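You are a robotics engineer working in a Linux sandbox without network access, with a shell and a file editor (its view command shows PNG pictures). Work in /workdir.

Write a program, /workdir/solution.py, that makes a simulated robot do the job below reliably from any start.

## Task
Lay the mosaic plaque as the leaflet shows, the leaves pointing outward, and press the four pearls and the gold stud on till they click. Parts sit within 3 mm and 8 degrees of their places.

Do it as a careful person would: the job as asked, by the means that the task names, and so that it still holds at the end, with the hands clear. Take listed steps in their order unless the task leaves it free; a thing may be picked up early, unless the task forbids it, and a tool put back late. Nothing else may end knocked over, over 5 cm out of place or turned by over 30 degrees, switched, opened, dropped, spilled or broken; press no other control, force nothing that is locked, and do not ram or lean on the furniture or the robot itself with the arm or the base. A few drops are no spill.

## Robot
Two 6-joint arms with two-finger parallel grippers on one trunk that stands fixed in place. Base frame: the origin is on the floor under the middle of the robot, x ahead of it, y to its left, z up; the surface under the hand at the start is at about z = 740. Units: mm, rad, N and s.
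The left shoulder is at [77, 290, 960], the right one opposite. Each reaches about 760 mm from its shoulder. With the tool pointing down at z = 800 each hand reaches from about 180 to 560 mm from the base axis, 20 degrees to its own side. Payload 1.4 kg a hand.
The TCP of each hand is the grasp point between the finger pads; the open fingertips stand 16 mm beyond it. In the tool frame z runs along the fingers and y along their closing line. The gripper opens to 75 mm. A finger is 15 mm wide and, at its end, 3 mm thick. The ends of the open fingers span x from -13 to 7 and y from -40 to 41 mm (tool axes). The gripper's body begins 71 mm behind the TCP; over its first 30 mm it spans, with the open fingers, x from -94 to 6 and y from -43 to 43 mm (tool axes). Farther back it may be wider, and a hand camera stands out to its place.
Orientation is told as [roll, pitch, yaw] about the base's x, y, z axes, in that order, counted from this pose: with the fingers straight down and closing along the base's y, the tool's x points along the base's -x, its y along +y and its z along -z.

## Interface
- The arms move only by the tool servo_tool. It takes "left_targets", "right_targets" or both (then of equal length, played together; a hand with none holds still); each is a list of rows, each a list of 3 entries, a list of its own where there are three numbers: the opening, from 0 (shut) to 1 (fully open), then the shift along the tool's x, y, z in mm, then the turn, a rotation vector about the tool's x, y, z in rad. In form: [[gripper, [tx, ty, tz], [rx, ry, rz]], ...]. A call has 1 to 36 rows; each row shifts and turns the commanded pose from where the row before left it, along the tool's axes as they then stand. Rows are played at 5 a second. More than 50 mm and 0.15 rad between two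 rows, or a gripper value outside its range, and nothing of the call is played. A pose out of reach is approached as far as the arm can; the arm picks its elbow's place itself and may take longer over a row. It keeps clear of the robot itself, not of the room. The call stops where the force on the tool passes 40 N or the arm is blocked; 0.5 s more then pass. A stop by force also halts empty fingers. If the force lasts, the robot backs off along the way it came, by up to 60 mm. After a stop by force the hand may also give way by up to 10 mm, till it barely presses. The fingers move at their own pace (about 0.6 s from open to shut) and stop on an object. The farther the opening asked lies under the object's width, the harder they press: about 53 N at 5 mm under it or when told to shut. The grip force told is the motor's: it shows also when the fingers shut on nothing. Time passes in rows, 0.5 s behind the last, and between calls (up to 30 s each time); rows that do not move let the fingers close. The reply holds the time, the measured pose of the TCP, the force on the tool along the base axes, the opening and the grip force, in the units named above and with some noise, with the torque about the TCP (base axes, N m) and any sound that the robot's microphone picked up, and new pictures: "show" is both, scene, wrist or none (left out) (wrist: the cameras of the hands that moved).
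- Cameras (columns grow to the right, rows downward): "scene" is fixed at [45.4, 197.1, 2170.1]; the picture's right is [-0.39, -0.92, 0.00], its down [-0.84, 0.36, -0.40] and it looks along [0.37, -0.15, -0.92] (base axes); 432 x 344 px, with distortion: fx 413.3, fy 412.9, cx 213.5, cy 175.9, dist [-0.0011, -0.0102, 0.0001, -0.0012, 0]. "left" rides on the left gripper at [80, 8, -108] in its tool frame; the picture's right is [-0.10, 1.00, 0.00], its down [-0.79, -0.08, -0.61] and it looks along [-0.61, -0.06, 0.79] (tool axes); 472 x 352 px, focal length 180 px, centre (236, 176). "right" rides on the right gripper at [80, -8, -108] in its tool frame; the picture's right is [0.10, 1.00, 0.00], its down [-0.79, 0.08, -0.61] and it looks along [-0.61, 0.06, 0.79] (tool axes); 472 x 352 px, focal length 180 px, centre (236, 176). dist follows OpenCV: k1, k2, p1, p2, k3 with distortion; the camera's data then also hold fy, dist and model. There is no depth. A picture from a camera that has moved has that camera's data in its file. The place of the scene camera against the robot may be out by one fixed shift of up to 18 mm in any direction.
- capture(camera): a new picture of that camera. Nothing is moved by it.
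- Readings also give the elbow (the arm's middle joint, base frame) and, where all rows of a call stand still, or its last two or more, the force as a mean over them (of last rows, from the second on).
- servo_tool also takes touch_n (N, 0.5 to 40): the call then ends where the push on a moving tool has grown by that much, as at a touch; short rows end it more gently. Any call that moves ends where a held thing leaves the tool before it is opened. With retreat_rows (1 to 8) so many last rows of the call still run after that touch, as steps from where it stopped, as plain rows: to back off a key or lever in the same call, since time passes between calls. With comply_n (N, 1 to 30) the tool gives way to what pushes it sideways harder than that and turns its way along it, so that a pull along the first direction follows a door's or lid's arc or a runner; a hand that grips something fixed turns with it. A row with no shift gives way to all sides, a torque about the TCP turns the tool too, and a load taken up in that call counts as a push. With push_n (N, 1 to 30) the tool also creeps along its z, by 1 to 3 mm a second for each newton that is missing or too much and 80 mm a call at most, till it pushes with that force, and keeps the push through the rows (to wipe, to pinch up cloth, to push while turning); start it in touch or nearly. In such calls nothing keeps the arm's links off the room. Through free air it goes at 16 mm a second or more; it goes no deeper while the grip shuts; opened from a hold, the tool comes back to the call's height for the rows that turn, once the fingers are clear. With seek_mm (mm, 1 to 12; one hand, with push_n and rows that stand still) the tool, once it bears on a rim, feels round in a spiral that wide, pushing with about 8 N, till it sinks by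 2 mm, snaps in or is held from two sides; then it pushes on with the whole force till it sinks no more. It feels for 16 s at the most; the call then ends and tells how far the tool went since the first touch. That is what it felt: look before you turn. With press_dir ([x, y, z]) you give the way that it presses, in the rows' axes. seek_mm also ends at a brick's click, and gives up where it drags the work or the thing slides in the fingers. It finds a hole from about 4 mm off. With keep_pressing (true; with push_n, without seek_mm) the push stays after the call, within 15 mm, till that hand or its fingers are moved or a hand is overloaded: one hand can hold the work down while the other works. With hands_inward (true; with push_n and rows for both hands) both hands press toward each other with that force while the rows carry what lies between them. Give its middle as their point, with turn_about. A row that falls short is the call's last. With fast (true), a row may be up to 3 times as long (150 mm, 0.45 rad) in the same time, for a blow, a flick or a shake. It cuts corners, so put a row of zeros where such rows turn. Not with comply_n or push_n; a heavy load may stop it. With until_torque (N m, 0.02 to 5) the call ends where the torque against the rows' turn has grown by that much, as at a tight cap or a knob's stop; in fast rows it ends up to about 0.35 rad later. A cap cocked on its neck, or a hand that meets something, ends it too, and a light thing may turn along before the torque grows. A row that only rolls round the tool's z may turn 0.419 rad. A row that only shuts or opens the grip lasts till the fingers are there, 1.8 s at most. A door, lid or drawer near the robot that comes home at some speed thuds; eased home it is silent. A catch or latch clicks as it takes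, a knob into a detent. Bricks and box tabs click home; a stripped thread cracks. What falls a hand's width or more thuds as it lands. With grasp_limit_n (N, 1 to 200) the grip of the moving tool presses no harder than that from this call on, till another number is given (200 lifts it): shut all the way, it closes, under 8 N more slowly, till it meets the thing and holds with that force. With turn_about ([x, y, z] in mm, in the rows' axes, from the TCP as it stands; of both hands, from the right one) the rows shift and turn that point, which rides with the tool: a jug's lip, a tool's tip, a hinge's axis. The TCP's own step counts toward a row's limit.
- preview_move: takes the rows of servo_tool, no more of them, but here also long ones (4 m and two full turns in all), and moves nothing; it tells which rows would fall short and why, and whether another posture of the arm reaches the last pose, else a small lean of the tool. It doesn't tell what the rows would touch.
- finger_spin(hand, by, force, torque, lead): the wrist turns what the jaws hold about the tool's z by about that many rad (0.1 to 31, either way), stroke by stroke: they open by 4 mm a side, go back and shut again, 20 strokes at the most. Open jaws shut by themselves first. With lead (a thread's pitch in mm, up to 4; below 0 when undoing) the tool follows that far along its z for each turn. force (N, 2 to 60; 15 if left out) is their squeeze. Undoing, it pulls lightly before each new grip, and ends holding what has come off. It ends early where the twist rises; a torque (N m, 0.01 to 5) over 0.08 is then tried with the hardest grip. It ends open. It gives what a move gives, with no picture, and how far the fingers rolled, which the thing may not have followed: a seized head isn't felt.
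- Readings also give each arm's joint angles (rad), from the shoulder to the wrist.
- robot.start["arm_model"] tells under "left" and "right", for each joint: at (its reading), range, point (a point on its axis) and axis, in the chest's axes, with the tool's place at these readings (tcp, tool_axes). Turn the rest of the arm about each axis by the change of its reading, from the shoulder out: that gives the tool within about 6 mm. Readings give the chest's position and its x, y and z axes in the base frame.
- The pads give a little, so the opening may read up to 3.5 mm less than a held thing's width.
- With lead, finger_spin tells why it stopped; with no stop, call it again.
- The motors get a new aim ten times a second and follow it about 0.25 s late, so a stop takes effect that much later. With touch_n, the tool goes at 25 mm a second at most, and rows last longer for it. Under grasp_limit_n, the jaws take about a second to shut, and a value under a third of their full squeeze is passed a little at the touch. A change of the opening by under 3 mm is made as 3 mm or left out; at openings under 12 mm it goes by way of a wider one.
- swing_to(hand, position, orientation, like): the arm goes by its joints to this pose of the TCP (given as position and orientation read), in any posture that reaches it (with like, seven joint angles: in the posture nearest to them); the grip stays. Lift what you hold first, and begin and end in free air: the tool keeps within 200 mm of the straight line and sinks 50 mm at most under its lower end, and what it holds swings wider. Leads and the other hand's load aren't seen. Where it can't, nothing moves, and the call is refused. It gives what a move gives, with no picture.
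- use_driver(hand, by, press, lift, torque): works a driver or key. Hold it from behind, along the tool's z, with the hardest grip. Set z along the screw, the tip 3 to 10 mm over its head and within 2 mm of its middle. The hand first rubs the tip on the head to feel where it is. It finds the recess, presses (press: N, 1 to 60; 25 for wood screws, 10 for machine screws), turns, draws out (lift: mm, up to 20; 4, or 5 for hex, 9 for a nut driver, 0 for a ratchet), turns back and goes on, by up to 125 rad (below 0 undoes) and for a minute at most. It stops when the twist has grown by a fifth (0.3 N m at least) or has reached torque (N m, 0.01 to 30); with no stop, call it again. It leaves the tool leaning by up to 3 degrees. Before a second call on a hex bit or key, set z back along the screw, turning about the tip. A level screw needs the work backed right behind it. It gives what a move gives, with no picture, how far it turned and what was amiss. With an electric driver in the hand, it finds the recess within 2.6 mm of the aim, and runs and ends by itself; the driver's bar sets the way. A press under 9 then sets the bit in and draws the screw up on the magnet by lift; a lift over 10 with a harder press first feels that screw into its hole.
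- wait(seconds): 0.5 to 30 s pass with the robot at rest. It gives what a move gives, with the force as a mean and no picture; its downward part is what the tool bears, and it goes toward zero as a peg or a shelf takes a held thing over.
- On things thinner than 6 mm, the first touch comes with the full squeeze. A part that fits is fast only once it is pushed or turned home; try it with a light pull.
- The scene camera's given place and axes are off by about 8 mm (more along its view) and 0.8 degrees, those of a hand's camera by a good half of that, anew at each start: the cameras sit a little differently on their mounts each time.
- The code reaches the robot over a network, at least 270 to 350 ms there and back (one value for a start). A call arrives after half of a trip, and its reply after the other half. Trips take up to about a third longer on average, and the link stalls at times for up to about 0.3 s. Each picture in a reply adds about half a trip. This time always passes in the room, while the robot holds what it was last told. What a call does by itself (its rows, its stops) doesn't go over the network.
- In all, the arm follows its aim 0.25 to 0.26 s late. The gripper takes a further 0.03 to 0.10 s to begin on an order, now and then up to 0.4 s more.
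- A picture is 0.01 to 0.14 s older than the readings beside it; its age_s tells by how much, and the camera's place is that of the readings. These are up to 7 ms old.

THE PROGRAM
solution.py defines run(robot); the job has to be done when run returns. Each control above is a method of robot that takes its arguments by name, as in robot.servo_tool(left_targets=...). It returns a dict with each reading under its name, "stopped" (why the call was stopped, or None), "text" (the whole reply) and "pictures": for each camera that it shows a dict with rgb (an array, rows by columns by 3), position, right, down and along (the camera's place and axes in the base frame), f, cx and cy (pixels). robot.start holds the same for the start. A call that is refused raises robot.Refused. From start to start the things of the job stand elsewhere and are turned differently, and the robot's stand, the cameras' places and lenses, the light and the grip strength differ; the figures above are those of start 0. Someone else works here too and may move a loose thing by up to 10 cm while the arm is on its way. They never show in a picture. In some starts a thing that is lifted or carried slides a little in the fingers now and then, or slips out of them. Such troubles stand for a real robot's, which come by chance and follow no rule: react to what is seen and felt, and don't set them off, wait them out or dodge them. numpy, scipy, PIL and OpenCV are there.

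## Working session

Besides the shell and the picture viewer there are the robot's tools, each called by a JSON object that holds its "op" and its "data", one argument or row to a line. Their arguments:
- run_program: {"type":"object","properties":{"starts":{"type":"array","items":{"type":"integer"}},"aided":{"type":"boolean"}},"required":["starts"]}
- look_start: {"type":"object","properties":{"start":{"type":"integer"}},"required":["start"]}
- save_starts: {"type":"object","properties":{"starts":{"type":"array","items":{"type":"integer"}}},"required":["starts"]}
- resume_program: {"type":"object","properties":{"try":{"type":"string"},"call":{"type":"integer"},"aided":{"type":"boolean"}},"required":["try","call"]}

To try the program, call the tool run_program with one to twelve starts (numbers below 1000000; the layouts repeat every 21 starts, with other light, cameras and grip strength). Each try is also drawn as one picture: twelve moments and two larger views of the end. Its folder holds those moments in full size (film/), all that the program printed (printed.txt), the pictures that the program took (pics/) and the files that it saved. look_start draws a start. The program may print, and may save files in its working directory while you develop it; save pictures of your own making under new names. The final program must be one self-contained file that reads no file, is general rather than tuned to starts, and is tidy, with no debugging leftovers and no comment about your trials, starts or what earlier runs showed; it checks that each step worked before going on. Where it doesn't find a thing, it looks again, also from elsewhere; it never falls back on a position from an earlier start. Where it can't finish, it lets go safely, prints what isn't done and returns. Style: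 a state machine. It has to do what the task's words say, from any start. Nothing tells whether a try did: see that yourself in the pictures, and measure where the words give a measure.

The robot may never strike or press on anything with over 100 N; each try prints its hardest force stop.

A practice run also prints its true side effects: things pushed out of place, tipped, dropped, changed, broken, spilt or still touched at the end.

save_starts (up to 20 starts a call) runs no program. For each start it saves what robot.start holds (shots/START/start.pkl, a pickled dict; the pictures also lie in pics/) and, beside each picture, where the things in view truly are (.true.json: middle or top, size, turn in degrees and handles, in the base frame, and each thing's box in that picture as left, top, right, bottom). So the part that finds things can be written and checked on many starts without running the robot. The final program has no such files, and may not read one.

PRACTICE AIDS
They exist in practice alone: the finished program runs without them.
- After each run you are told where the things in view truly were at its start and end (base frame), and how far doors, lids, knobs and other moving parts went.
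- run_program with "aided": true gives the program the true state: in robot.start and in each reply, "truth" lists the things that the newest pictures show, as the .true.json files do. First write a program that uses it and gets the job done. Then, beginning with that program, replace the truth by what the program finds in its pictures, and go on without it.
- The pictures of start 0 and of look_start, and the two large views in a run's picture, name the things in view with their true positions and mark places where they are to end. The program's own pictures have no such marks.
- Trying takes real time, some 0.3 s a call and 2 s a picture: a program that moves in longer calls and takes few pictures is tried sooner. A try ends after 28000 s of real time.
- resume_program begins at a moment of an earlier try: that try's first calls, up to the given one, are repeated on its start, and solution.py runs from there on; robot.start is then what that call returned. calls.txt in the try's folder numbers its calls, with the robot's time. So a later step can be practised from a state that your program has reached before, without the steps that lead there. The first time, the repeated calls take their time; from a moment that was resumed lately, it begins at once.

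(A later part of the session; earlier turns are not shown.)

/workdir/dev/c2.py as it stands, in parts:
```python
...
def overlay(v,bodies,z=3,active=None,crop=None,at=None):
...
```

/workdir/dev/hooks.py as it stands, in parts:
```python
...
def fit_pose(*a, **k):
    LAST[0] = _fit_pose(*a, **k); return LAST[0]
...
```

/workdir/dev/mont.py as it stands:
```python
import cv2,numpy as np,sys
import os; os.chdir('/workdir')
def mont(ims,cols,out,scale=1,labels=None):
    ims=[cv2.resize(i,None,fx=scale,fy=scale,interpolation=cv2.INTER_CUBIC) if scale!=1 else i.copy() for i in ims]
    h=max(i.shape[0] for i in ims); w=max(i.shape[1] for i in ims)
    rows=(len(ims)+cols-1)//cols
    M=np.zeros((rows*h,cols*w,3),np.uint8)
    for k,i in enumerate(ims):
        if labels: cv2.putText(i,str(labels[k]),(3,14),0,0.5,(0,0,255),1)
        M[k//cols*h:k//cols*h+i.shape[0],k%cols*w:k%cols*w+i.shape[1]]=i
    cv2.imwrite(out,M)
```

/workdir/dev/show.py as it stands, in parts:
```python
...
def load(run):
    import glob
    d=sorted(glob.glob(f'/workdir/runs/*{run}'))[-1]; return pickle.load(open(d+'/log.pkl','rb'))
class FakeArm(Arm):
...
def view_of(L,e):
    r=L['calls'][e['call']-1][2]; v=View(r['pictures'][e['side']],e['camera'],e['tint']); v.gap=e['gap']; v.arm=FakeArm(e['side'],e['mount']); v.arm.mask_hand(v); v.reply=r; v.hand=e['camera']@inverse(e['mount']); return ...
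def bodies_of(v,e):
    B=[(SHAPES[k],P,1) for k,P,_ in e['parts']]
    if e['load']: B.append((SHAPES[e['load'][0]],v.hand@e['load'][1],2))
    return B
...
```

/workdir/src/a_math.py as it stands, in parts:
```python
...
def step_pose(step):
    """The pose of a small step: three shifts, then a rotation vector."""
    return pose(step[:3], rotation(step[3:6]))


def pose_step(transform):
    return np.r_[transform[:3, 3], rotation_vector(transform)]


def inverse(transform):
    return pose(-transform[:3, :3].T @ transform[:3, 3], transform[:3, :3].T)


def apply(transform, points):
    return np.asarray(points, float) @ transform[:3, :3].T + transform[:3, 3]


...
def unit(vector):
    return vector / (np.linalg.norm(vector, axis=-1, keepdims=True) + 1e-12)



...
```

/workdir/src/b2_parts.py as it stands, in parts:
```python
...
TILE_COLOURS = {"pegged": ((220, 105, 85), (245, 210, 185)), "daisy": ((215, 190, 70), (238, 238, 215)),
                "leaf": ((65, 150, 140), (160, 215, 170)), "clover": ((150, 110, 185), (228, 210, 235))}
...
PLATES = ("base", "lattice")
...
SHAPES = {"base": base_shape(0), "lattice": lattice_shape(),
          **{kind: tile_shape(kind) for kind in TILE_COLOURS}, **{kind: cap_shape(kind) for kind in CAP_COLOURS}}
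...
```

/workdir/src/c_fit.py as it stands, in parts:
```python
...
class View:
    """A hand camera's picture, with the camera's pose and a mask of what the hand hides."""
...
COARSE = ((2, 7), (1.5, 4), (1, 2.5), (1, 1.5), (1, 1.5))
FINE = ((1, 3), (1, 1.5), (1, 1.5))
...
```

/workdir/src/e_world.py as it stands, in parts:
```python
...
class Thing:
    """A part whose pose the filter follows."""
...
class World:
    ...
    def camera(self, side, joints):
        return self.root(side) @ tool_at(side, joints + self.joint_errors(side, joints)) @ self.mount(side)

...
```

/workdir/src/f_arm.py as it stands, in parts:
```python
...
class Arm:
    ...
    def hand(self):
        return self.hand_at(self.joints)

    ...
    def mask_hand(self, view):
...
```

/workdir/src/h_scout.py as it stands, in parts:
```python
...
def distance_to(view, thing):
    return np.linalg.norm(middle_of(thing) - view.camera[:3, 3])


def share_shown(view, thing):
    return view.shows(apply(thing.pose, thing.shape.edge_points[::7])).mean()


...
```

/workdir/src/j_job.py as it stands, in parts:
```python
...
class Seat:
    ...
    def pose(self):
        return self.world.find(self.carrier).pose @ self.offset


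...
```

View /workdir/v/a.png

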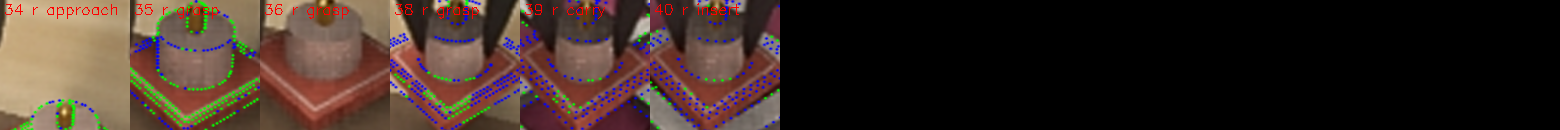

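```bash
cd /workdir/dev; python3 - <<'E'
from show import *
import glob
for d in sorted(glob.glob('/workdir/runs/01[4-9]*')):
    try: L=pickle.load(open(d+'/log.pkl','rb'))
    except Exception as e: continue
    if 'states' not in L: continue
    kinds={}
    for l in L['notes']:
        p=l.split()
        if len(p)>4 and p[1]=='>' and p[2]=='grasp': kinds[int(p[0])]=p[4]
    out=[]
    prev=None
    for i,(n,kw,r) in enumerate(L['calls']):
        if n!='servo_tool' or isinstance(r,str): continue
        side='right' if 'right_targets' in kw else 'left'
        rows=kw[side+'_targets']
        if rows[-1][0]==0 and len(rows)==4:
            k=[v for c,v in kinds.items() if c<=i]
            out.append('%s %.1f/%.0f%s'%(k[-1] if k else '?',r[side+'_finger_gap'],r[side+'_finger_force'],r.get('heard') or ''))
    print(d[-10:],out)
E
python3 show.py 019_start2 35,36,38,39 4 0 raw; python3 - <<'E'
import cv2
im=cv2.imread('/workdir/v/a.png'); print(im.shape)
E
```

```text
014_start1 []
014_start2 []
015_start0 ['lattice 47.7/53', 'pearl 14.6/53', 'pearl 14.6/53']
015_start2 ['lattice 47.9/60', 'pearl 14.7/60', 'pearl 14.7/60', 'pearl 14.5/60']
016_start0 ['pearl 14.6/53', 'pearl 14.6/53', 'pearl 14.6/53']
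017_start0 ['pearl 14.6/53', 'pearl 14.6/53', 'pearl 14.6/53']
018_start0 ['lattice 47.7/53', 'pearl 14.4/53', 'pearl 14.8/53', 'pearl 14.6/53', 'pearl 14.4/53', 'pearl 14.8/53', 'pegged 17.6/53', 'daisy 17.6/53', 'daisy 17.8/53', 'daisy 17.9/52']
018_start2 ['lattice 47.9/60', 'pearl 14.5/61', 'pearl 14.5/60', 'pearl 14.7/60', 'pearl 14.5/60', 'pearl 14.7/60']
019_start0 ['lattice 47.7/52', 'pegged 17.8/53']
019_start2 ['lattice 47.9/60', 'pegged 13.4/60crack']
019_start3 ['lattice 48.0/52', 'pegged 18.1/52', 'leaf 13.9/52']
019_start5 ['lattice 48.1/55', 'pegged 18.1/55', 'leaf 13.7/55', 'leaf 13.7/55', 'leaf 13.7/55']
(3840, 1888, 3)
```

```bash
cd /workdir; ls shots/0 shots/0/pics; python3 -c "
import json,glob
for f in glob.glob('shots/0/pics/*right*.true.json'): print(open(f).read()[:1500])
"; cat dev/c2.py dev/common.py; cd dev; python3 show.py 019_start5 41,43,45,47,66,68,70,72,93,95,97,99 4 400
```

```text
shots/0:
pics
start.pkl

shots/0/pics:
000_left.json
000_left.png
000_left.true.json
000_right.json
000_right.png
000_right.true.json
000_scene.json
000_scene.png
000_scene.true.json
{"time_s": 0.0, "things": [{"name": "plaque base", "centre": [494.0, 46.0, 755.0], "size": [204.0, 204.0, 30.0], "yaw": -89.0, "tilt": 0, "foot_top_z": [740.0, 770.0], "box": [367, 178, 472, 237]}, {"name": "mosaic lattice", "centre": [595.0, 290.0, 762.0], "size": [184.0, 184.0, 5.0], "yaw": -90.0, "tilt": 0, "foot_top_z": [760.0, 765.0], "box": [426, 224, 472, 257]}, {"name": "daisy tile", "centre": [419.0, -119.0, 754.0], "size": [48.0, 48.0, 16.0], "yaw": 130.0, "tilt": 26, "foot_top_z": [732.0, 776.0], "box": [374, 179, 393, 195]}, {"name": "daisy tile", "centre": [461.0, -283.0, 756.0], "size": [48.0, 48.0, 16.0], "yaw": 0.0, "tilt": 0, "foot_top_z": [748.0, 764.0], "box":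 [309, 187, 320, 197]}, {"name": "daisy tile", "centre": [704.0, -292.0, 753.0], "size": [48.0, 48.0, 16.0], "yaw": 47.0, "tilt": 21, "foot_top_z": [733.0, 773.0], "box": [275, 243, 283, 249]}, {"name": "daisy tile", "centre": [593.0, -151.0, 756.0], "size": [48.0, 48.0, 16.0], "yaw": -7.0, "tilt": 0, "foot_top_z": [748.0, 764.0]}, {"name": "leaf tile", "centre": [286.0, -273.0, 748.0], "size": [48.0, 48.0, 16.0], "yaw": 44.0, "tilt": 0, "foot_top_z": [740.0, 756.0], "box": [335, 115, 363, 135]}, {"name": "leaf tile", "centre": [527.0, -349.0, 756.0], "size": [48.0, 48.0, 16.0], "yaw": -92.0, "tilt": 0, "foot_top_z": [748.0, 764.0], "box": [268, 203, 283, 218]}, {"name": "leaf tile", "centre": [593.0, -283.0, 756.0], "size": [48.0, 48.0, 16.0], "yaw": -85.0, "tilt": 0, "foot_top_z": [748.0, 764.0]}, {"
import os
os.environ['OMP_NUM_THREADS']='1';os.environ['OPENBLAS_NUM_THREADS']='1'
import sys,pickle,time,glob,json
sys.path.insert(0,'/workdir/dev')
from mont import mont
from plot import plot
for f in sorted(glob.glob('/workdir/src/*.py'),key=lambda f:f.replace('b2_','b_z')): exec(compile(open(f).read(),f,'exec'))
np.set_printoptions(precision=2,suppress=True,linewidth=200)
class Stub:
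    def __init__(s,start): s.start=start
def overlay(v,bodies,z=3,active=None,crop=None,at=None):
    im=cv2.resize(v.rgb[:,:,::-1].clip(0,255).astype(np.uint8),None,fx=z,fy=z,interpolation=cv2.INTER_CUBIC)
    m=match_edges(v,bodies,active or len(bodies),1,1.5,3000) if bodies else None
    if m is not None:
        for p,g,o in zip(m['pixels'],m['good'],m['offset']):
            cv2.circle(im,tuple(np.round(((p+.5)*z-.5)*4).astype(int)),3,(0,255,0) if g and abs(o)<.7 else (255,0,0),-1,cv2.LINE_AA,2)
    if crop:
        c=v.project(bodies[0][1][:3,3]+[0,0,6] if at is None else at)*z; im=cv2.getRectSubPix(im,(crop,crop),tuple(np.clip(c,0,np.array(im.shape[1::-1])-1)))
    return cv2.rotate(im,cv2.ROTATE_180)
def true_things(start):
    out={}
    for f in glob.glob(f'/workdir/shots/{start%21}/pics/*.true.json'):
        for t in json.load(open(f))['things']: out[(t['name'],tuple(t['centre']))]=t
    return list(out.values())
import os
os.environ['OMP_NUM_THREADS']='1';os.environ['OPENBLAS_NUM_THREADS']='1'
import sys,pickle,time,glob,json
sys.path.insert(0,'/workdir/dev')
from mont import mont
for f in ['src/a_math.py','src/b_shape.py','src/c_fit.py','dev/parts0.py']: exec(compile(open('/workdir/'+f).read(),f,'exec'))
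np.set_printoptions(precision=2,suppress=True,linewidth=200)
def read_cam(p): return pose(p['position'],Rotation.from_matrix(np.c_[p['right'],p['down'],p['along']]).as_matrix())
def dark_mask(v):
    m=(v.rgb.max(2)<75).astype(np.uint8); m[:150]=0; m=cv2.morphologyEx(m,cv2.MORPH_OPEN,np.ones((3,3)))
    n,l=cv2.connectedComponents(m); keep=np.unique(l[255:,130:380]); m=np.isin(l,keep[keep>0]).astype(np.uint8); m[260:]=1
    return cv2.dilate(m,np.ones((5,5)))
def overlay(v,bodies,z=3,active=None,crop=None):
    im=cv2.resize(v.rgb[:,:,::-1].astype(np.uint8),None,fx=z,fy=z,interpolation=cv2.INTER_CUBIC)
    m=match_edges(v,bodies,active or len(bodies),1,1.5,3000)
    if m is not None:
        for p,g,o in zip(m['pixels'],m['good'],m['offset']):
            cv2.circle(im,tuple(np.round(((p+.5)*z-.5)*4).astype(int)),3,(0,255,0) if g and abs(o)<.7 else (255,0,0),-1,cv2.LINE_AA,2)
        if crop:
            c=(m['pixels'].min(0)+m['pixels'].max(0))/2*z; im=cv2.getRectSubPix(im,(crop,crop),tuple(c))
    return cv2.rotate(im,cv2.ROTATE_180)
def truth(S):
    T=S['truth']; return T['things'] if isinstance(T,dict) else T
def geom_fit(build,g,names,items,iters=6,search=(4,3,2,1.5,1.5,1.5),slack=(30,30,30,.1,.1,.1),verbose=True):
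    """items: list of [views, pose]"""
    for it in range(iters):
        sh=build(g); D=[]
        for n in names:
            g2=dict(g); g2[n]+=0.01; dv=(build(g2).vertices-sh.vertices)/0.01
            D.append(dv[sh.edge_ends[:,0]]*(1-sh.edge_share[:,None])+dv[sh.edge_ends[:,1]]*sh.edge_share[:,None])
        D=np.array(D); H=np.eye(len(names))*1.0; b=np.zeros(len(names)); sc=[]
        s=search[min(it,len(search)-1)]
        for item in items:
            vs,P=item[:2]; sl=item[2] if len(item)>2 else slack
            f=fit_pose(vs,sh,P,sl,((1,s),)); P=item[1]=f.pose; sc.append(f.score)
            Js=[];rs=[];ws=[]
            for v in vs:
                m=match_edges(v,[(sh,P,1)],1,1,s,1000)
                if m is None: continue
                Jp=edge_jacobian(v,P,m['points'],m['normals']); Jg=np.einsum('nk,pnk->np',Jp[:,:3],D[:,m['sample']])
                Js.append(np.c_[Jp,Jg]); rs.append(m['offset']); ws.append(m['good']/(1+(m['offset']/(s*0.5))**2)**2/m['sigma']**2)
            if not Js: continue
            Jm=np.concatenate(Js);r=np.concatenate(rs);w=np.concatenate(ws)
            A=Jm.T@(Jm*w[:,None]); c=Jm.T@(w*r); A[:6,:6]+=np.diag(1/np.array(sl,float)**2)
            X=np.linalg.solve(A[:6,:6],np.c_[A[:6,6:],c[:6]]); H+=A[6:,6:]-A[6:,:6]@X[:,:-1]; b+=c[6:]-A[6:,:6]@X[:,-1]
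        d=np.linalg.solve(H,b)
        for n,x in zip(names,d): g[n]+=x
    if verbose: print('score %.2f'%np.mean(sc),{n:round(float(g[n]),2) for n in names})
    return g
def load_views(run):
    S,L=pickle.load(open(f'runs/{run}/log.pkl','rb')); V=[]
    for side,_,_,r in L:
        p=r['pictures'][side]; v=View(p,read_cam(p)); v.hidden=dark_mask(v); v.r=r; v.side=side; V.append(v)
    return S,V
def geom_fit2(build,g,names,items,searches,hold=1.0):
    """items: dict(views=[(view,arg)],pose,prior,slack)"""
    g0=dict(g)
    for s in searches:
        cache={}
        def get(arg):
            if arg not in cache:
                sh=build(g,arg); D=[]
                for n in names:
                    g2=dict(g); g2[n]+=0.01; dv=(build(g2,arg).vertices-sh.vertices)/0.01
                    D.append(dv[sh.edge_ends[:,0]]*(1-sh.edge_share[:,None])+dv[sh.edge_ends[:,1]]*sh.edge_share[:,None])
                cache[arg]=sh,np.array(D)
            return cache[arg]
        H=np.eye(len(names))*hold; b=hold*np.array([g0[n]-g[n] for n in names]); sc=[]; back=[]
        for it in items:
            P=it['pose']; Js=[];rs=[];ws=[]
            for v,arg in it['views']:
                sh,D=get(arg); m=match_edges(v,[(sh,P,1)],1,1 if s<5 else 2,s,500)
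                if m is None: continue
                Jp=edge_jacobian(v,P,m['points'],m['normals']); Jg=np.einsum('nk,pnk->np',Jp[:,:3],D[:,m['sample']])
                Js.append(np.c_[Jp,Jg]); rs.append(m['offset']); ws.append(m['good']/(1+(m['offset']/(s*0.5))**2)**2/(2*m['sigma'])**2); sc.append(np.mean(m['good']&(abs(m['offset'])<.5)))
            if not Js: continue
            Jm=np.concatenate(Js);r=np.concatenate(rs);w=np.concatenate(ws); St=np.diag(1/np.array(it['slack'],float)**2)
            A=Jm.T@(Jm*w[:,None]); c=Jm.T@(w*r); A[:6,:6]+=St; c[:6]-=St@pose_step(inverse(it['prior'])@P)
            X=np.linalg.solve(A[:6,:6],np.c_[A[:6,6:],c[:6]]); H+=A[6:,6:]-A[6:,:6]@X[:,:-1]; b+=c[6:]-A[6:,:6]@X[:,-1]; back.append((it,X))
        d=np.linalg.solve(H,b)
        for n,x in zip(names,d): g[n]+=x
        for it,X in back: it['pose']=it['pose']@step_pose(X[:,-1]-X[:,:-1]@d)
    print('score %.2f'%np.mean(sc),{n:round(float(g[n]),2) for n in names})
def read_tool(r,side): return pose(r[side+'_position'],Rotation.from_euler('xyz',r[side+'_orientation']).as_matrix()@DOWN_AXES)
```

View /workdir/v/a.png

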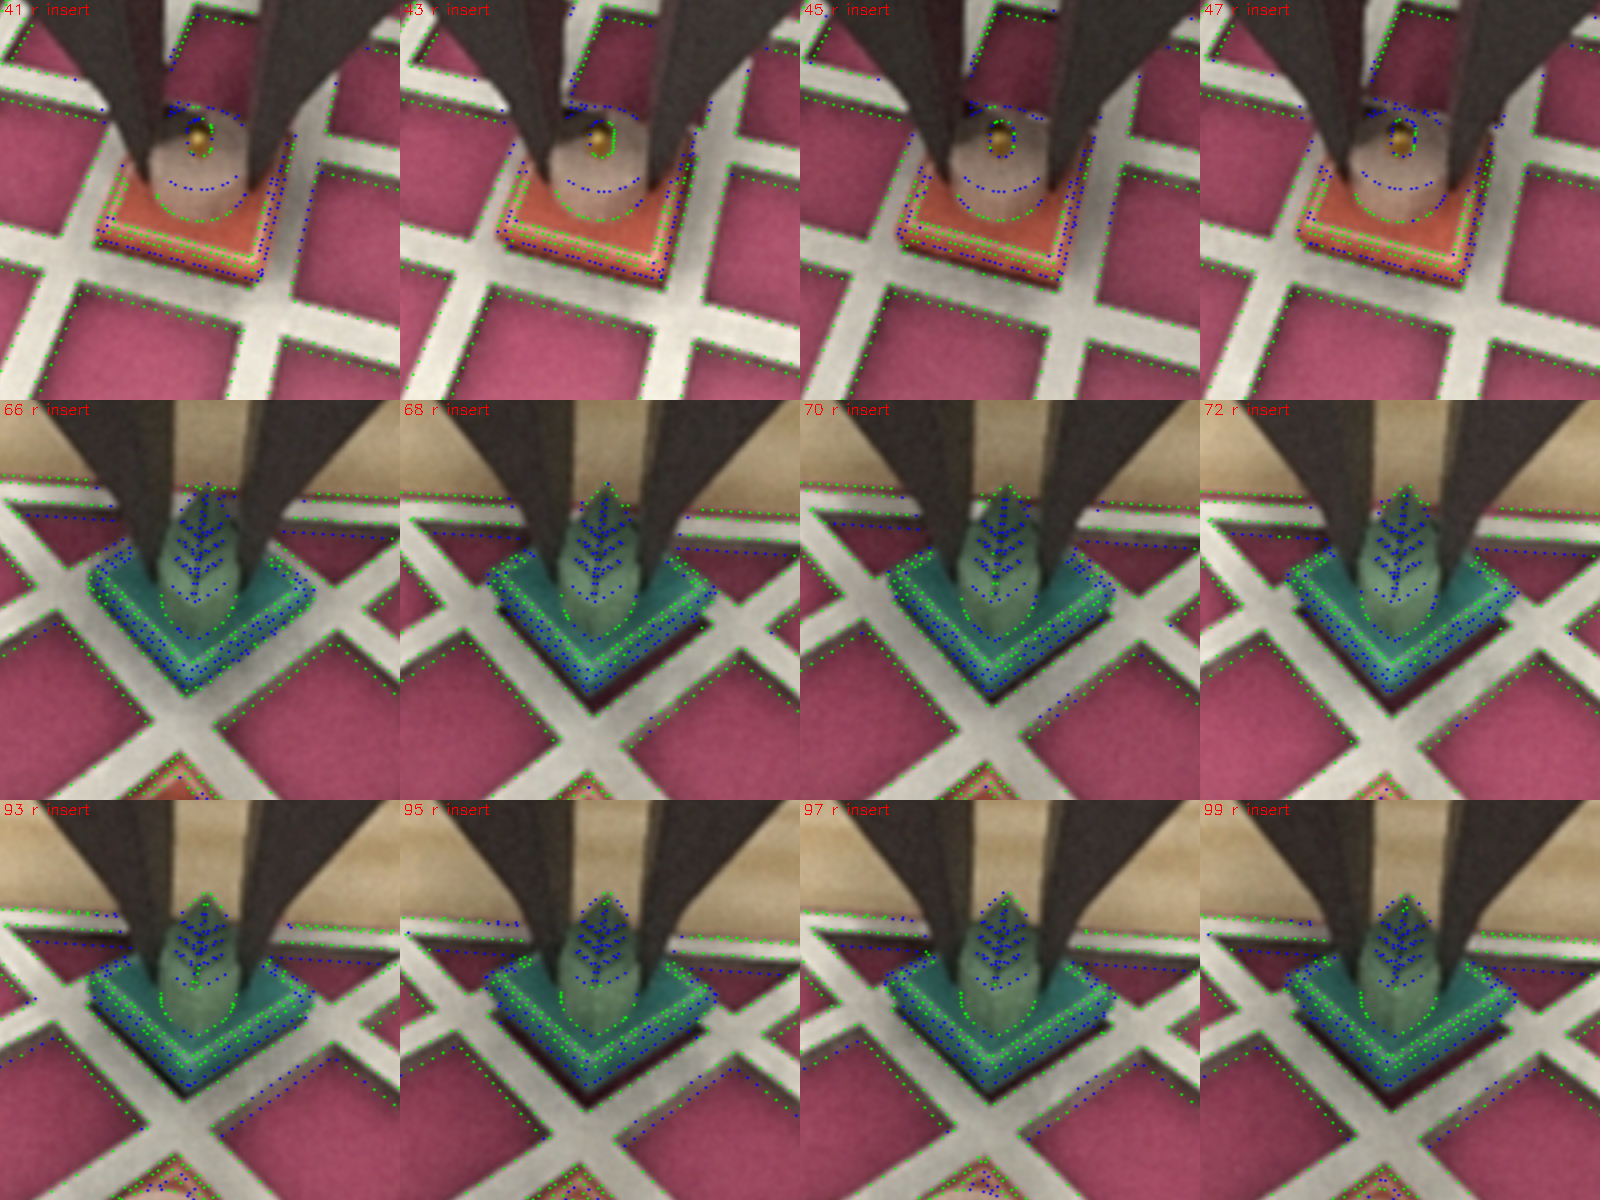

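```bash
cd /workdir/dev; cat > t35.py <<'E'
from show import *
ims=[]
for run,calls in (('019_start5',(41,66,93)),('019_start3',(36,64)),('019_start0',(36,))):
    L=load(run)
    for e in L['views']:
        if e['call'] in calls:
            v=view_of(L,e); k,g,tk=e['load']; P=v.hand@g; others=[(SHAPES[kk],Q,1) for kk,Q,_ in e['parts']]
            f=fit_pose([(v,SHAPES[k])],P,(3,3,3,.1,.1,.1),COARSE+COARSE[2:],others,2)
            print(run,e['call'],k,'%.2f'%f.score,f.count,pose_step(inverse(P)@f.pose)*[1,1,1,57,57,57],np.sqrt(np.diag(np.linalg.inv(f.information)))*[1,1,1,57,57,57])
            ims.append(overlay(v,[(SHAPES[k],f.pose,2)]+others,7,active=1,crop=520)); ims.append(overlay(v,[],7,crop=520,at=f.pose[:3,3]+[0,0,6]))
mont(ims[:12],4,'v/a.png',.77)
E
python3 t35.py
```

```text
019_start5 41 pegged 0.71 182 [ 0.73 -0.34  0.43 -2.31 -5.21  0.62] [0.22 0.14 0.53 0.77 0.92 0.33]
019_start5 66 leaf 0.47 185 [-3.13 -0.07  3.33  0.93 -1.42  0.07] [0.2  0.06 0.3  0.33 0.36 0.19]
019_start5 93 leaf 0.74 260 [-0.87 -0.09  0.76 -0.05  0.15  0.01] [0.33 0.06 0.29 0.24 0.33 0.23]
019_start3 36 pegged 0.57 136 [ 0.05  0.29 -0.15  1.08 -0.6   3.24] [0.44 0.44 0.19 0.44 0.46 0.35]
019_start3 64 leaf 0.55 235 [-4.24  1.69  7.25  3.39  0.22  1.08] [0.15 0.08 0.36 0.31 0.36 0.16]
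019_start0 36 pegged 0.50 152 [-8.61 -5.14  2.45 -1.94  1.2  -0.73] [0.38 0.31 0.41 0.9  0.72 0.32]
```

View /workdir/v/a.png

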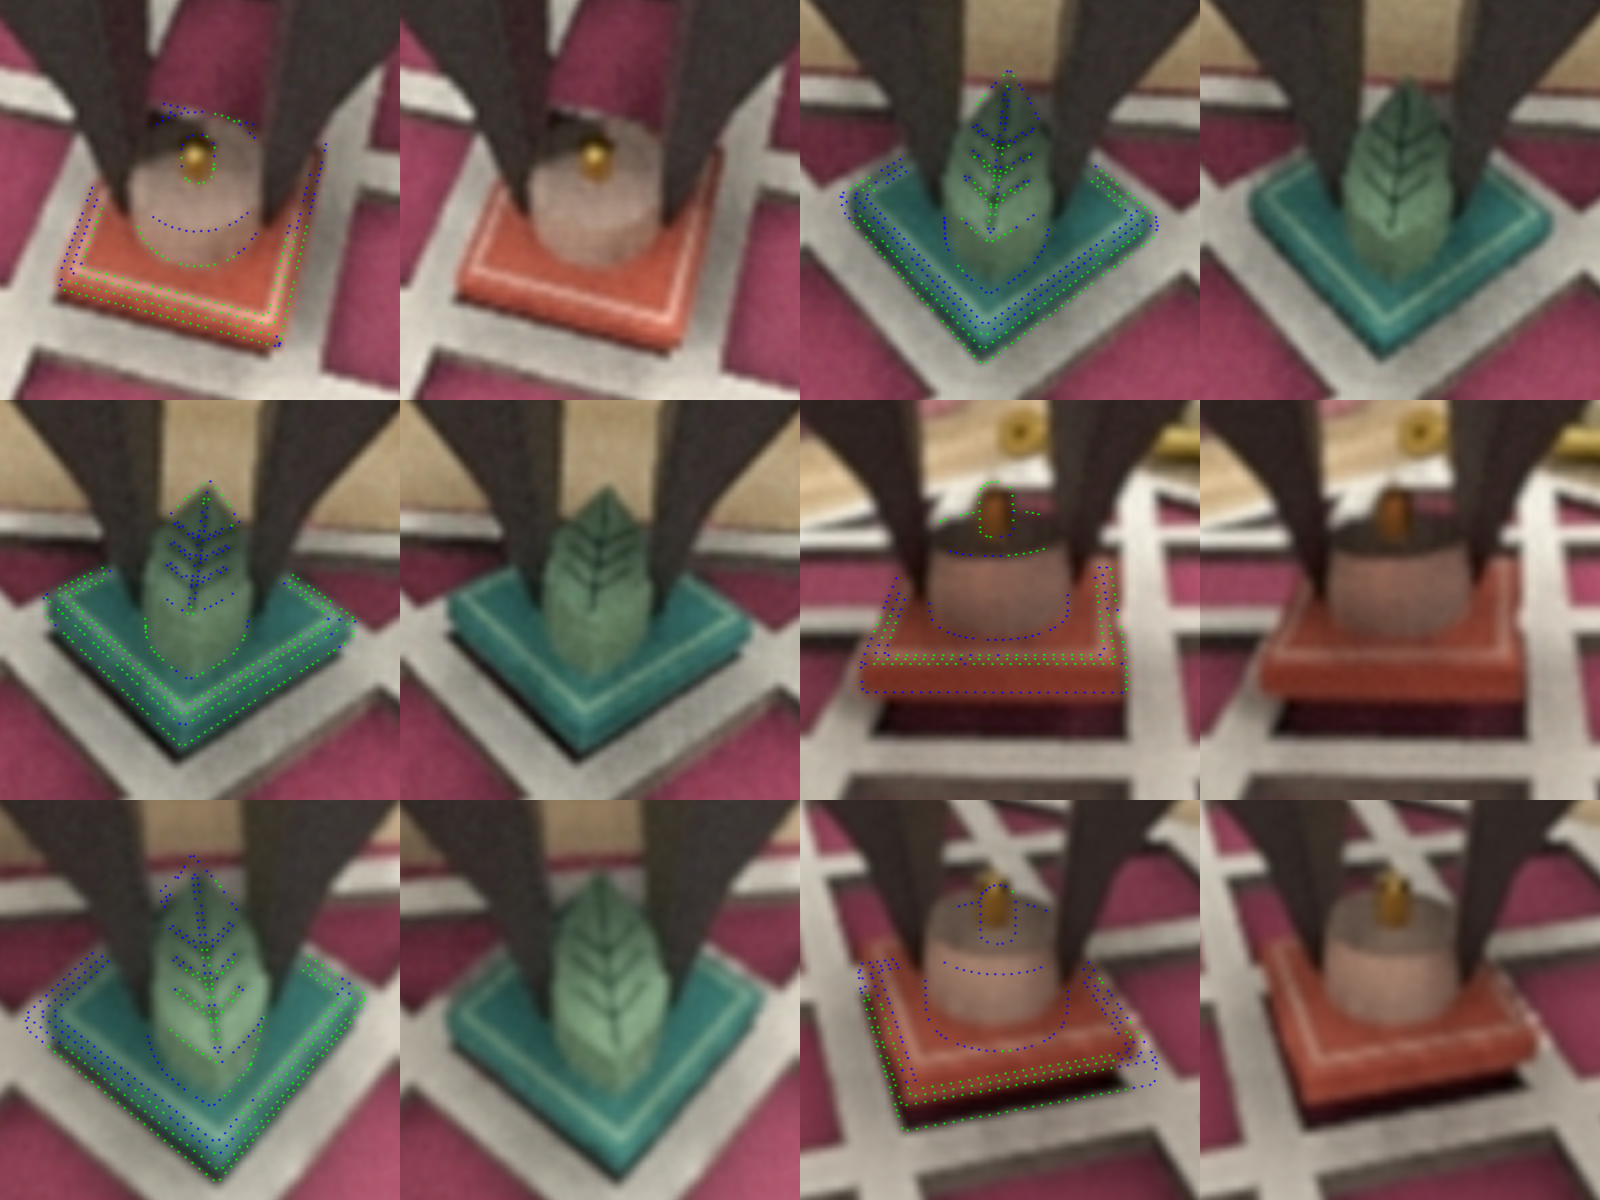

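```bash
cd /workdir/dev; cat > t36.py <<'E'
from show import *
rng=np.random.default_rng(0); cases=[]
for run in ('019_start5','019_start3','019_start0','018_start0'):
    L=load(run)
    for e in L['views']:
        if e['load'] and e['load'][0] in TILE_COLOURS: cases.append((run,e,L['calls'][e['call']-1][2]))
pickle.dump(cases,open('held.pkl','wb'))
last=None;n=0
for run,e,r in cases:
    k,g,tk=e['load']; key=(run,k,round(tk[0,3],3))
    n=n+1 if key==last else 0; last=key
    if n>4: continue
    v=View(r['pictures'][e['side']],e['camera'],e['tint']); v.gap=e['gap']; v.arm=FakeArm(e['side'],e['mount']); v.arm.mask_hand(v); v.hand=e['camera']@inverse(e['mount'])
    P=v.hand@tk; others=[(SHAPES[kk],Q,1) for kk,Q,_ in e['parts'] if kk in PLATES or np.linalg.norm(Q[:3,3]-P[:3,3])<90]
    t=time.time(); F=[]
    for i in range(8):
        s=rng.normal(size=6)*[.8,.8,.8,.02,.02,.03]*(i>0)
        F.append(fit_pose([(v,SHAPES[k])],P@step_pose(s),(2,2,2,.1,.1,.1),FINE,others,2,P))
    F.sort(key=lambda f:f.misfit); f=F[0]
    print(run[-8:],e['call'],k[:3],e['state'][:3],'%.2f %.3f'%(f.score,f.misfit),(pose_step(inverse(P)@f.pose)*[1,1,1,57,57,57]).round(1),np.array([x.score for x in F[1::2]]),'%.2f'%((time.time()-t)/8))
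E
python3 t36.py
```

```text
9_start5 38 peg gra 0.71 0.316 [-0.3  0.5  0.6  0.6  1.4  0.6] [0.71 0.68 0.7  0.68] 0.02
9_start5 40 peg car 0.77 0.288 [-0.7  0.5  1.4  0.2  1.6  0.4] [0.75 0.75 0.74 0.7 ] 0.02
9_start5 41 peg ins 0.74 0.290 [ 0.1 -0.   1.3 -2.3 -2.3  0.5] [0.73 0.7  0.7  0.66] 0.02
9_start5 43 peg ins 0.83 0.235 [-0.2  0.4  0.8  0.9 -0.   1. ] [0.83 0.83 0.8  0.8 ] 0.02
9_start5 45 peg ins 0.82 0.288 [-0.2  0.2  0.8 -0.9  0.4  0.3] [0.8  0.78 0.77 0.4 ] 0.02
9_start5 64 lea gra 0.67 0.362 [ 0.2  0.  -0.1 -1.1  0.5  0. ] [0.66 0.65 0.64 0.64] 0.03
9_start5 65 lea car 0.69 0.382 [-0.   0.1  0.1 -1.   1.   0.1] [0.68 0.66 0.63 0.61] 0.03
9_start5 66 lea ins 0.76 0.337 [ 0.2  0.  -0.  -0.8 -0.3 -0.2] [0.72 0.7  0.54 0.47] 0.02
9_start5 68 lea ins 0.72 0.377 [-0.7  0.1  0.7 -0.2  1.7 -0. ] [0.65 0.61 0.62 0.43] 0.03
9_start5 70 lea ins 0.70 0.383 [-0.5  0.1  0.8 -0.5  0.8 -0.1] [0.7  0.65 0.55 0.41] 0.02
9_start5 91 lea gra 0.72 0.357 [ 1.3  0.3 -0.6 -0.4  0.9 -0.3] [0.72 0.72 0.73 0.69] 0.03
9_start5 92 lea car 0.74 0.351 [ 0.9  0.1  0.  -0.9  0.6 -0.3] [0.74 0.73 0.73 0.68] 0.03
9_start5 93 lea ins 0.76 0.338 [-0.4  0.1  1.1 -0.2  1.6 -0.3] [0.75 0.73 0.49 0.4 ] 0.03
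9_start5 95 lea ins 0.69 0.356 [-1.7  0.1  2.3 -0.4  2.5 -0.2] [0.68 0.68 0.69 0.67] 0.03
9_start5 97 lea ins 0.73 0.341 [-1.4  0.1  2.  -0.3  2.  -0.2] [0.73 0.73 0.71 0.37] 0.03
9_start5 116 lea gra 0.61 0.401 [-0.9  0.4  0.2  1.   2.1  0.1] [0.59 0.61 0.58 0.59] 0.04
9_start5 117 lea car 0.59 0.429 [ 0.3  0.5 -0.3  0.6  1.8 -0.7] [0.58 0.57 0.56 0.51] 0.04
9_start5 118 lea ins 0.60 0.413 [ 0.9  0.5 -0.6  0.4  1.3 -0.6] [0.6  0.59 0.59 0.57] 0.04
9_start5 120 lea ins 0.56 0.432 [ 2.3  0.7 -1.2  0.3  1.3 -0.4] [0.56 0.55 0.55 0.55] 0.04
9_start5 122 lea ins 0.61 0.415 [ 1.6  0.4 -1.   0.3  1.6 -1. ] [0.58 0.58 0.57 0.57] 0.04
9_start3 34 peg gra 0.74 0.306 [-0.5  0.2 -0.1  2.3  2.7  0.5] [0.73 0.74 0.74 0.71] 0.04
9_start3 35 peg car 0.54 0.447 [ 2.  -1.7 -1.6  1.3  1.5  1.8] [0.53 0.52 0.53 0.17] 0.03
9_start3 36 peg ins 0.61 0.424 [ 0.1 -0.3 -0.4  2.2  1.6  2.2] [0.58 0.56 0.42 0.16] 0.03
9_start3 38 peg ins 0.53 0.463 [-1.1  0.7  0.2  2.7  2.6  2.5] [0.47 0.32 0.26 0.19] 0.03
9_start3 40 peg ins 0.64 0.419 [ 0.5 -0.2 -0.7  2.2  2.4  2.1] [0.56 0.54 0.42 0.24] 0.03
9_start3 61 lea gra 0.62 0.370 [-0.6  0.   0.7  1.2  1.1 -0.1] [0.62 0.62 0.62 0.61] 0.04
9_start3 63 lea car 0.71 0.355 [-0.2 -0.   0.1  0.9 -0.5 -0.3] [0.71 0.7  0.7  0.51] 0.03
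9_start3 64 lea ins 0.70 0.387 [ 0.4  0.1 -0.5  1.5 -1.6 -0. ] [0.69 0.69 0.66 0.47] 0.03
9_start3 66 lea ins 0.71 0.360 [ 0.1 -0.1 -0.5  0.6 -0.6 -0.4] [0.71 0.7  0.69 0.49] 0.03
9_start3 68 lea ins 0.70 0.404 [-1.1  0.   1.3  0.3  1.1 -1.2] [0.63 0.6  0.54 0.45] 0.03
9_start0 34 peg gra 0.71 0.330 [ 0.4  0.5 -0.5  0.1 -1.3  0.2] [0.73 0.71 0.7  0.7 ] 0.03
9_start0 35 peg car 0.64 0.405 [-0.7 -0.1  0.  -0.6  1.2 -0.1] [0.65 0.64 0.62 0.23] 0.03
9_start0 36 peg ins 0.72 0.356 [-0.6  0.  -0.2 -0.3  0.8 -0. ] [0.67 0.67 0.67 0.58] 0.03
9_start0 38 peg ins 0.77 0.332 [ 0.5  0.4 -1.2 -1.4  0.6 -0.8] [0.78 0.76 0.71 0.24] 0.03
9_start0 40 peg ins 0.79 0.316 [-0.4  0.1 -0.3 -0.4  1.3  1.2] [0.77 0.72 0.69 0.65] 0.03
8_start0 117 peg gra 0.67 0.370 [ 1.2 -2.1 -1.8 -0.7  0.3 -0.2] [0.67 0.65 0.63 0.62] 0.03
8_start0 118 peg car 0.65 0.392 [ 0.1  0.  -0.4  0.9  0.4  0.3] [0.65 0.64 0.62 0.63] 0.03
8_start0 119 peg ins 0.77 0.322 [ 0.3 -0.1 -0.9  1.  -0.4  0.1] [0.73 0.74 0.69 0.62] 0.03
8_start0 120 peg ins 0.77 0.318 [ 0.3 -0.6 -1.2  1.2  1.2  0.3] [0.76 0.75 0.7  0.63] 0.03
8_start0 122 peg ins 0.73 0.335 [ 1.1 -1.6 -1.5 -0.5 -0.4  1.3] [0.73 0.71 0.7  0.41] 0.03
8_start0 137 dai gra 0.58 0.357 [-1.  -0.7  0.7 -0.7  1.1  0.6] [0.58 0.56 0.55 0.53] 0.03
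8_start0 138 dai car 0.64 0.417 [-1.5 -1.3  0.3 -5.2  4.  -0.5] [0.6  0.54 0.53 0.42] 0.03
8_start0 139 dai ins 0.66 0.397 [-2.2 -1.6  1.5 -4.2  2.5 -1. ] [0.63 0.62 0.6  0.61] 0.03
8_start0 141 dai ins 0.58 0.422 [-3.4 -2.4  2.5 -5.2  4.4  0.5] [0.58 0.56 0.54 0.52] 0.03
8_start0 142 dai ins 0.61 0.397 [-2.1 -1.9  1.4 -5.1  3.3 -0.1] [0.61 0.59 0.55 0.42] 0.03
8_start0 149 dai gra 0.65 0.331 [-0.1  0.1  0.  -0.5 -0.1 -0.2] [0.66 0.66 0.64 0.63] 0.02
8_start0 150 dai car 0.56 0.442 [-0.5  0.5 -0.2  2.   1.5  0.7] [0.54 0.53 0.51 0.4 ] 0.03
8_start0 151 dai ins 0.53 0.454 [-0.6  1.4  0.6  0.5  1.4 -0.7] [0.53 0.53 0.51 0.48] 0.03
8_start0 152 dai ins 0.66 0.404 [-0.5  0.5 -0.1  1.8  1.6  1.1] [0.64 0.59 0.62 0.43] 0.03
8_start0 161 dai gra 0.78 0.311 [-0.5 -0.3 -1.4  4.4  3.5 -0.5] [0.78 0.75 0.74 0.74] 0.03
8_start0 162 dai car 0.61 0.410 [-0.9  1.  -0.4  7.   5.1  1.1] [0.61 0.61 0.59 0.57] 0.04
8_start0 163 dai ins 0.57 0.427 [ 0.1  0.1 -1.3  5.8  2.4  1.7] [0.57 0.58 0.5  0.46] 0.03
```

```bash
cd /workdir/dev; python3 - <<'E'
import json,glob
for s in range(20):
    o=[]
    for c in ('left','right'):
        j=json.load(open(f'/workdir/shots/{s}/pics/000_{c}.json')); o.append((round(j['f'],1) if 'f' in j else None,j.get('cx'),j.get('cy'),j.get('dist')))
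    if s<3 or o[0][3]: print(s,o,list(j))
E
cat > t37.py <<'E'
from show import *
for run in ('019_start5','019_start3','018_start0'):
    L=load(run); rows={}
    for e in L['views']:
        lat=[(k,P,f) for k,P,f in e['parts'] if k=='lattice']
        if not lat or not lat[0][2]: continue
        LP=lat[0][1]; laid=[(k,P) for k,P,f in e['parts'] if k in TILE_COLOURS and np.abs((inverse(LP)@P)[:3,3]).max()<70 and abs((inverse(LP)@P)[2,3])<1e-3]
        if not laid: continue
        v=view_of(L,e); B=bodies_of(v,e)
        fl=fit_pose([(v,SHAPES['lattice'])],LP,(3,3,3,.03,.03,.03),FINE,[b for b in B if b[0] is not SHAPES['lattice']])
        for k,P in laid:
            T=Thing(k,fl.pose@inverse(LP)@P)
            if share_shown(v,T)<.8: continue
            oth=[(SHAPES['lattice'],fl.pose,1)]+[b for b in B if b[0] is not SHAPES['lattice'] and b[1] is not P]
            f=fit_pose([(v,T.shape)],T.pose,(3,3,4,.1,.1,.1),FINE+FINE[1:],oth)
            d=pose_step(inverse(T.pose)@f.pose); los=unit(apply(inverse(T.pose),v.camera[:3,3]))
            rows.setdefault((k,tuple((inverse(LP)@P)[:2,3].round())),[]).append(np.r_[distance_to(v,T),fl.score,(fl.pose-LP)[2,3],f.score,d*[1,1,1,57,57,57],d[:3]@los])
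    for key,r in rows.items():
        r=np.array(r); print(run[-8:],key[0],len(r),np.median(r,0),'\n      sd',r.std(0))
E
python3 t37.py
```

```text
0 [(180.5, 236.0, 176.0, None), (180.5, 236.0, 176.0, None)] ['position', 'right', 'down', 'along', 'f', 'cx', 'cy', 'age_s']
1 [(180.5, 236.0, 176.0, None), (180.5, 236.0, 176.0, None)] ['position', 'right', 'down', 'along', 'f', 'cx', 'cy', 'age_s']
2 [(180.5, 236.0, 176.0, None), (180.5, 236.0, 176.0, None)] ['position', 'right', 'down', 'along', 'f', 'cx', 'cy', 'age_s']
9_start5 pegged 38 [117.65   0.95   0.03   0.94   0.07  -1.51  -1.64  -0.6   -0.15   0.06  -2.19] 
      sd [16.66  0.03  0.06  0.06  0.3   0.48  0.52  0.54  0.36  0.13  0.47]
9_start5 leaf 2 [178.92   0.92   0.08   0.35  -5.81  -0.26   5.58   4.51  -0.42   2.43   8.1 ] 
      sd [5.03 0.04 0.03 0.01 0.52 0.55 0.74 3.66 2.26 2.36 0.11]
9_start3 pegged 5 [130.71   0.91   0.26   0.92   0.35   0.12  -1.52  -0.16   0.04   0.04  -1.58] 
      sd [11.97  0.01  0.25  0.06  0.85  0.6   1.34  0.48  0.67  0.28  1.76]
8_start0 pegged 18 [227.15   0.95   0.17   0.77   0.89   0.11   0.62   0.91   1.12   0.41   1.06] 
      sd [86.59  0.05  0.3   0.13  4.14  3.29  4.64  3.42  3.56  1.44  7.04]
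8_start0 daisy 20 [248.21   0.95   0.2    0.82  -0.02   0.7    0.74   0.56  -0.92   0.05   0.5 ] 
      sd [78.89  0.05  0.44  0.05  2.06  2.08  2.2   1.9   1.16  1.    3.7 ]
8_start0 daisy 15 [260.36   0.96   0.2    0.81   0.81   0.24   0.55  -0.83  -0.17  -0.34   0.26] 
      sd [67.44  0.04  0.27  0.06  2.63  2.53  2.48  1.52  2.53  2.86  4.5 ]
8_start0 daisy 7 [254.37   0.96   0.2    0.88   0.06  -1.43  -0.03  -0.21  -0.74   0.36  -0.37] 
      sd [44.39  0.01  0.15  0.05  0.87  1.96  2.3   1.97  0.26  1.36  3.55]
```

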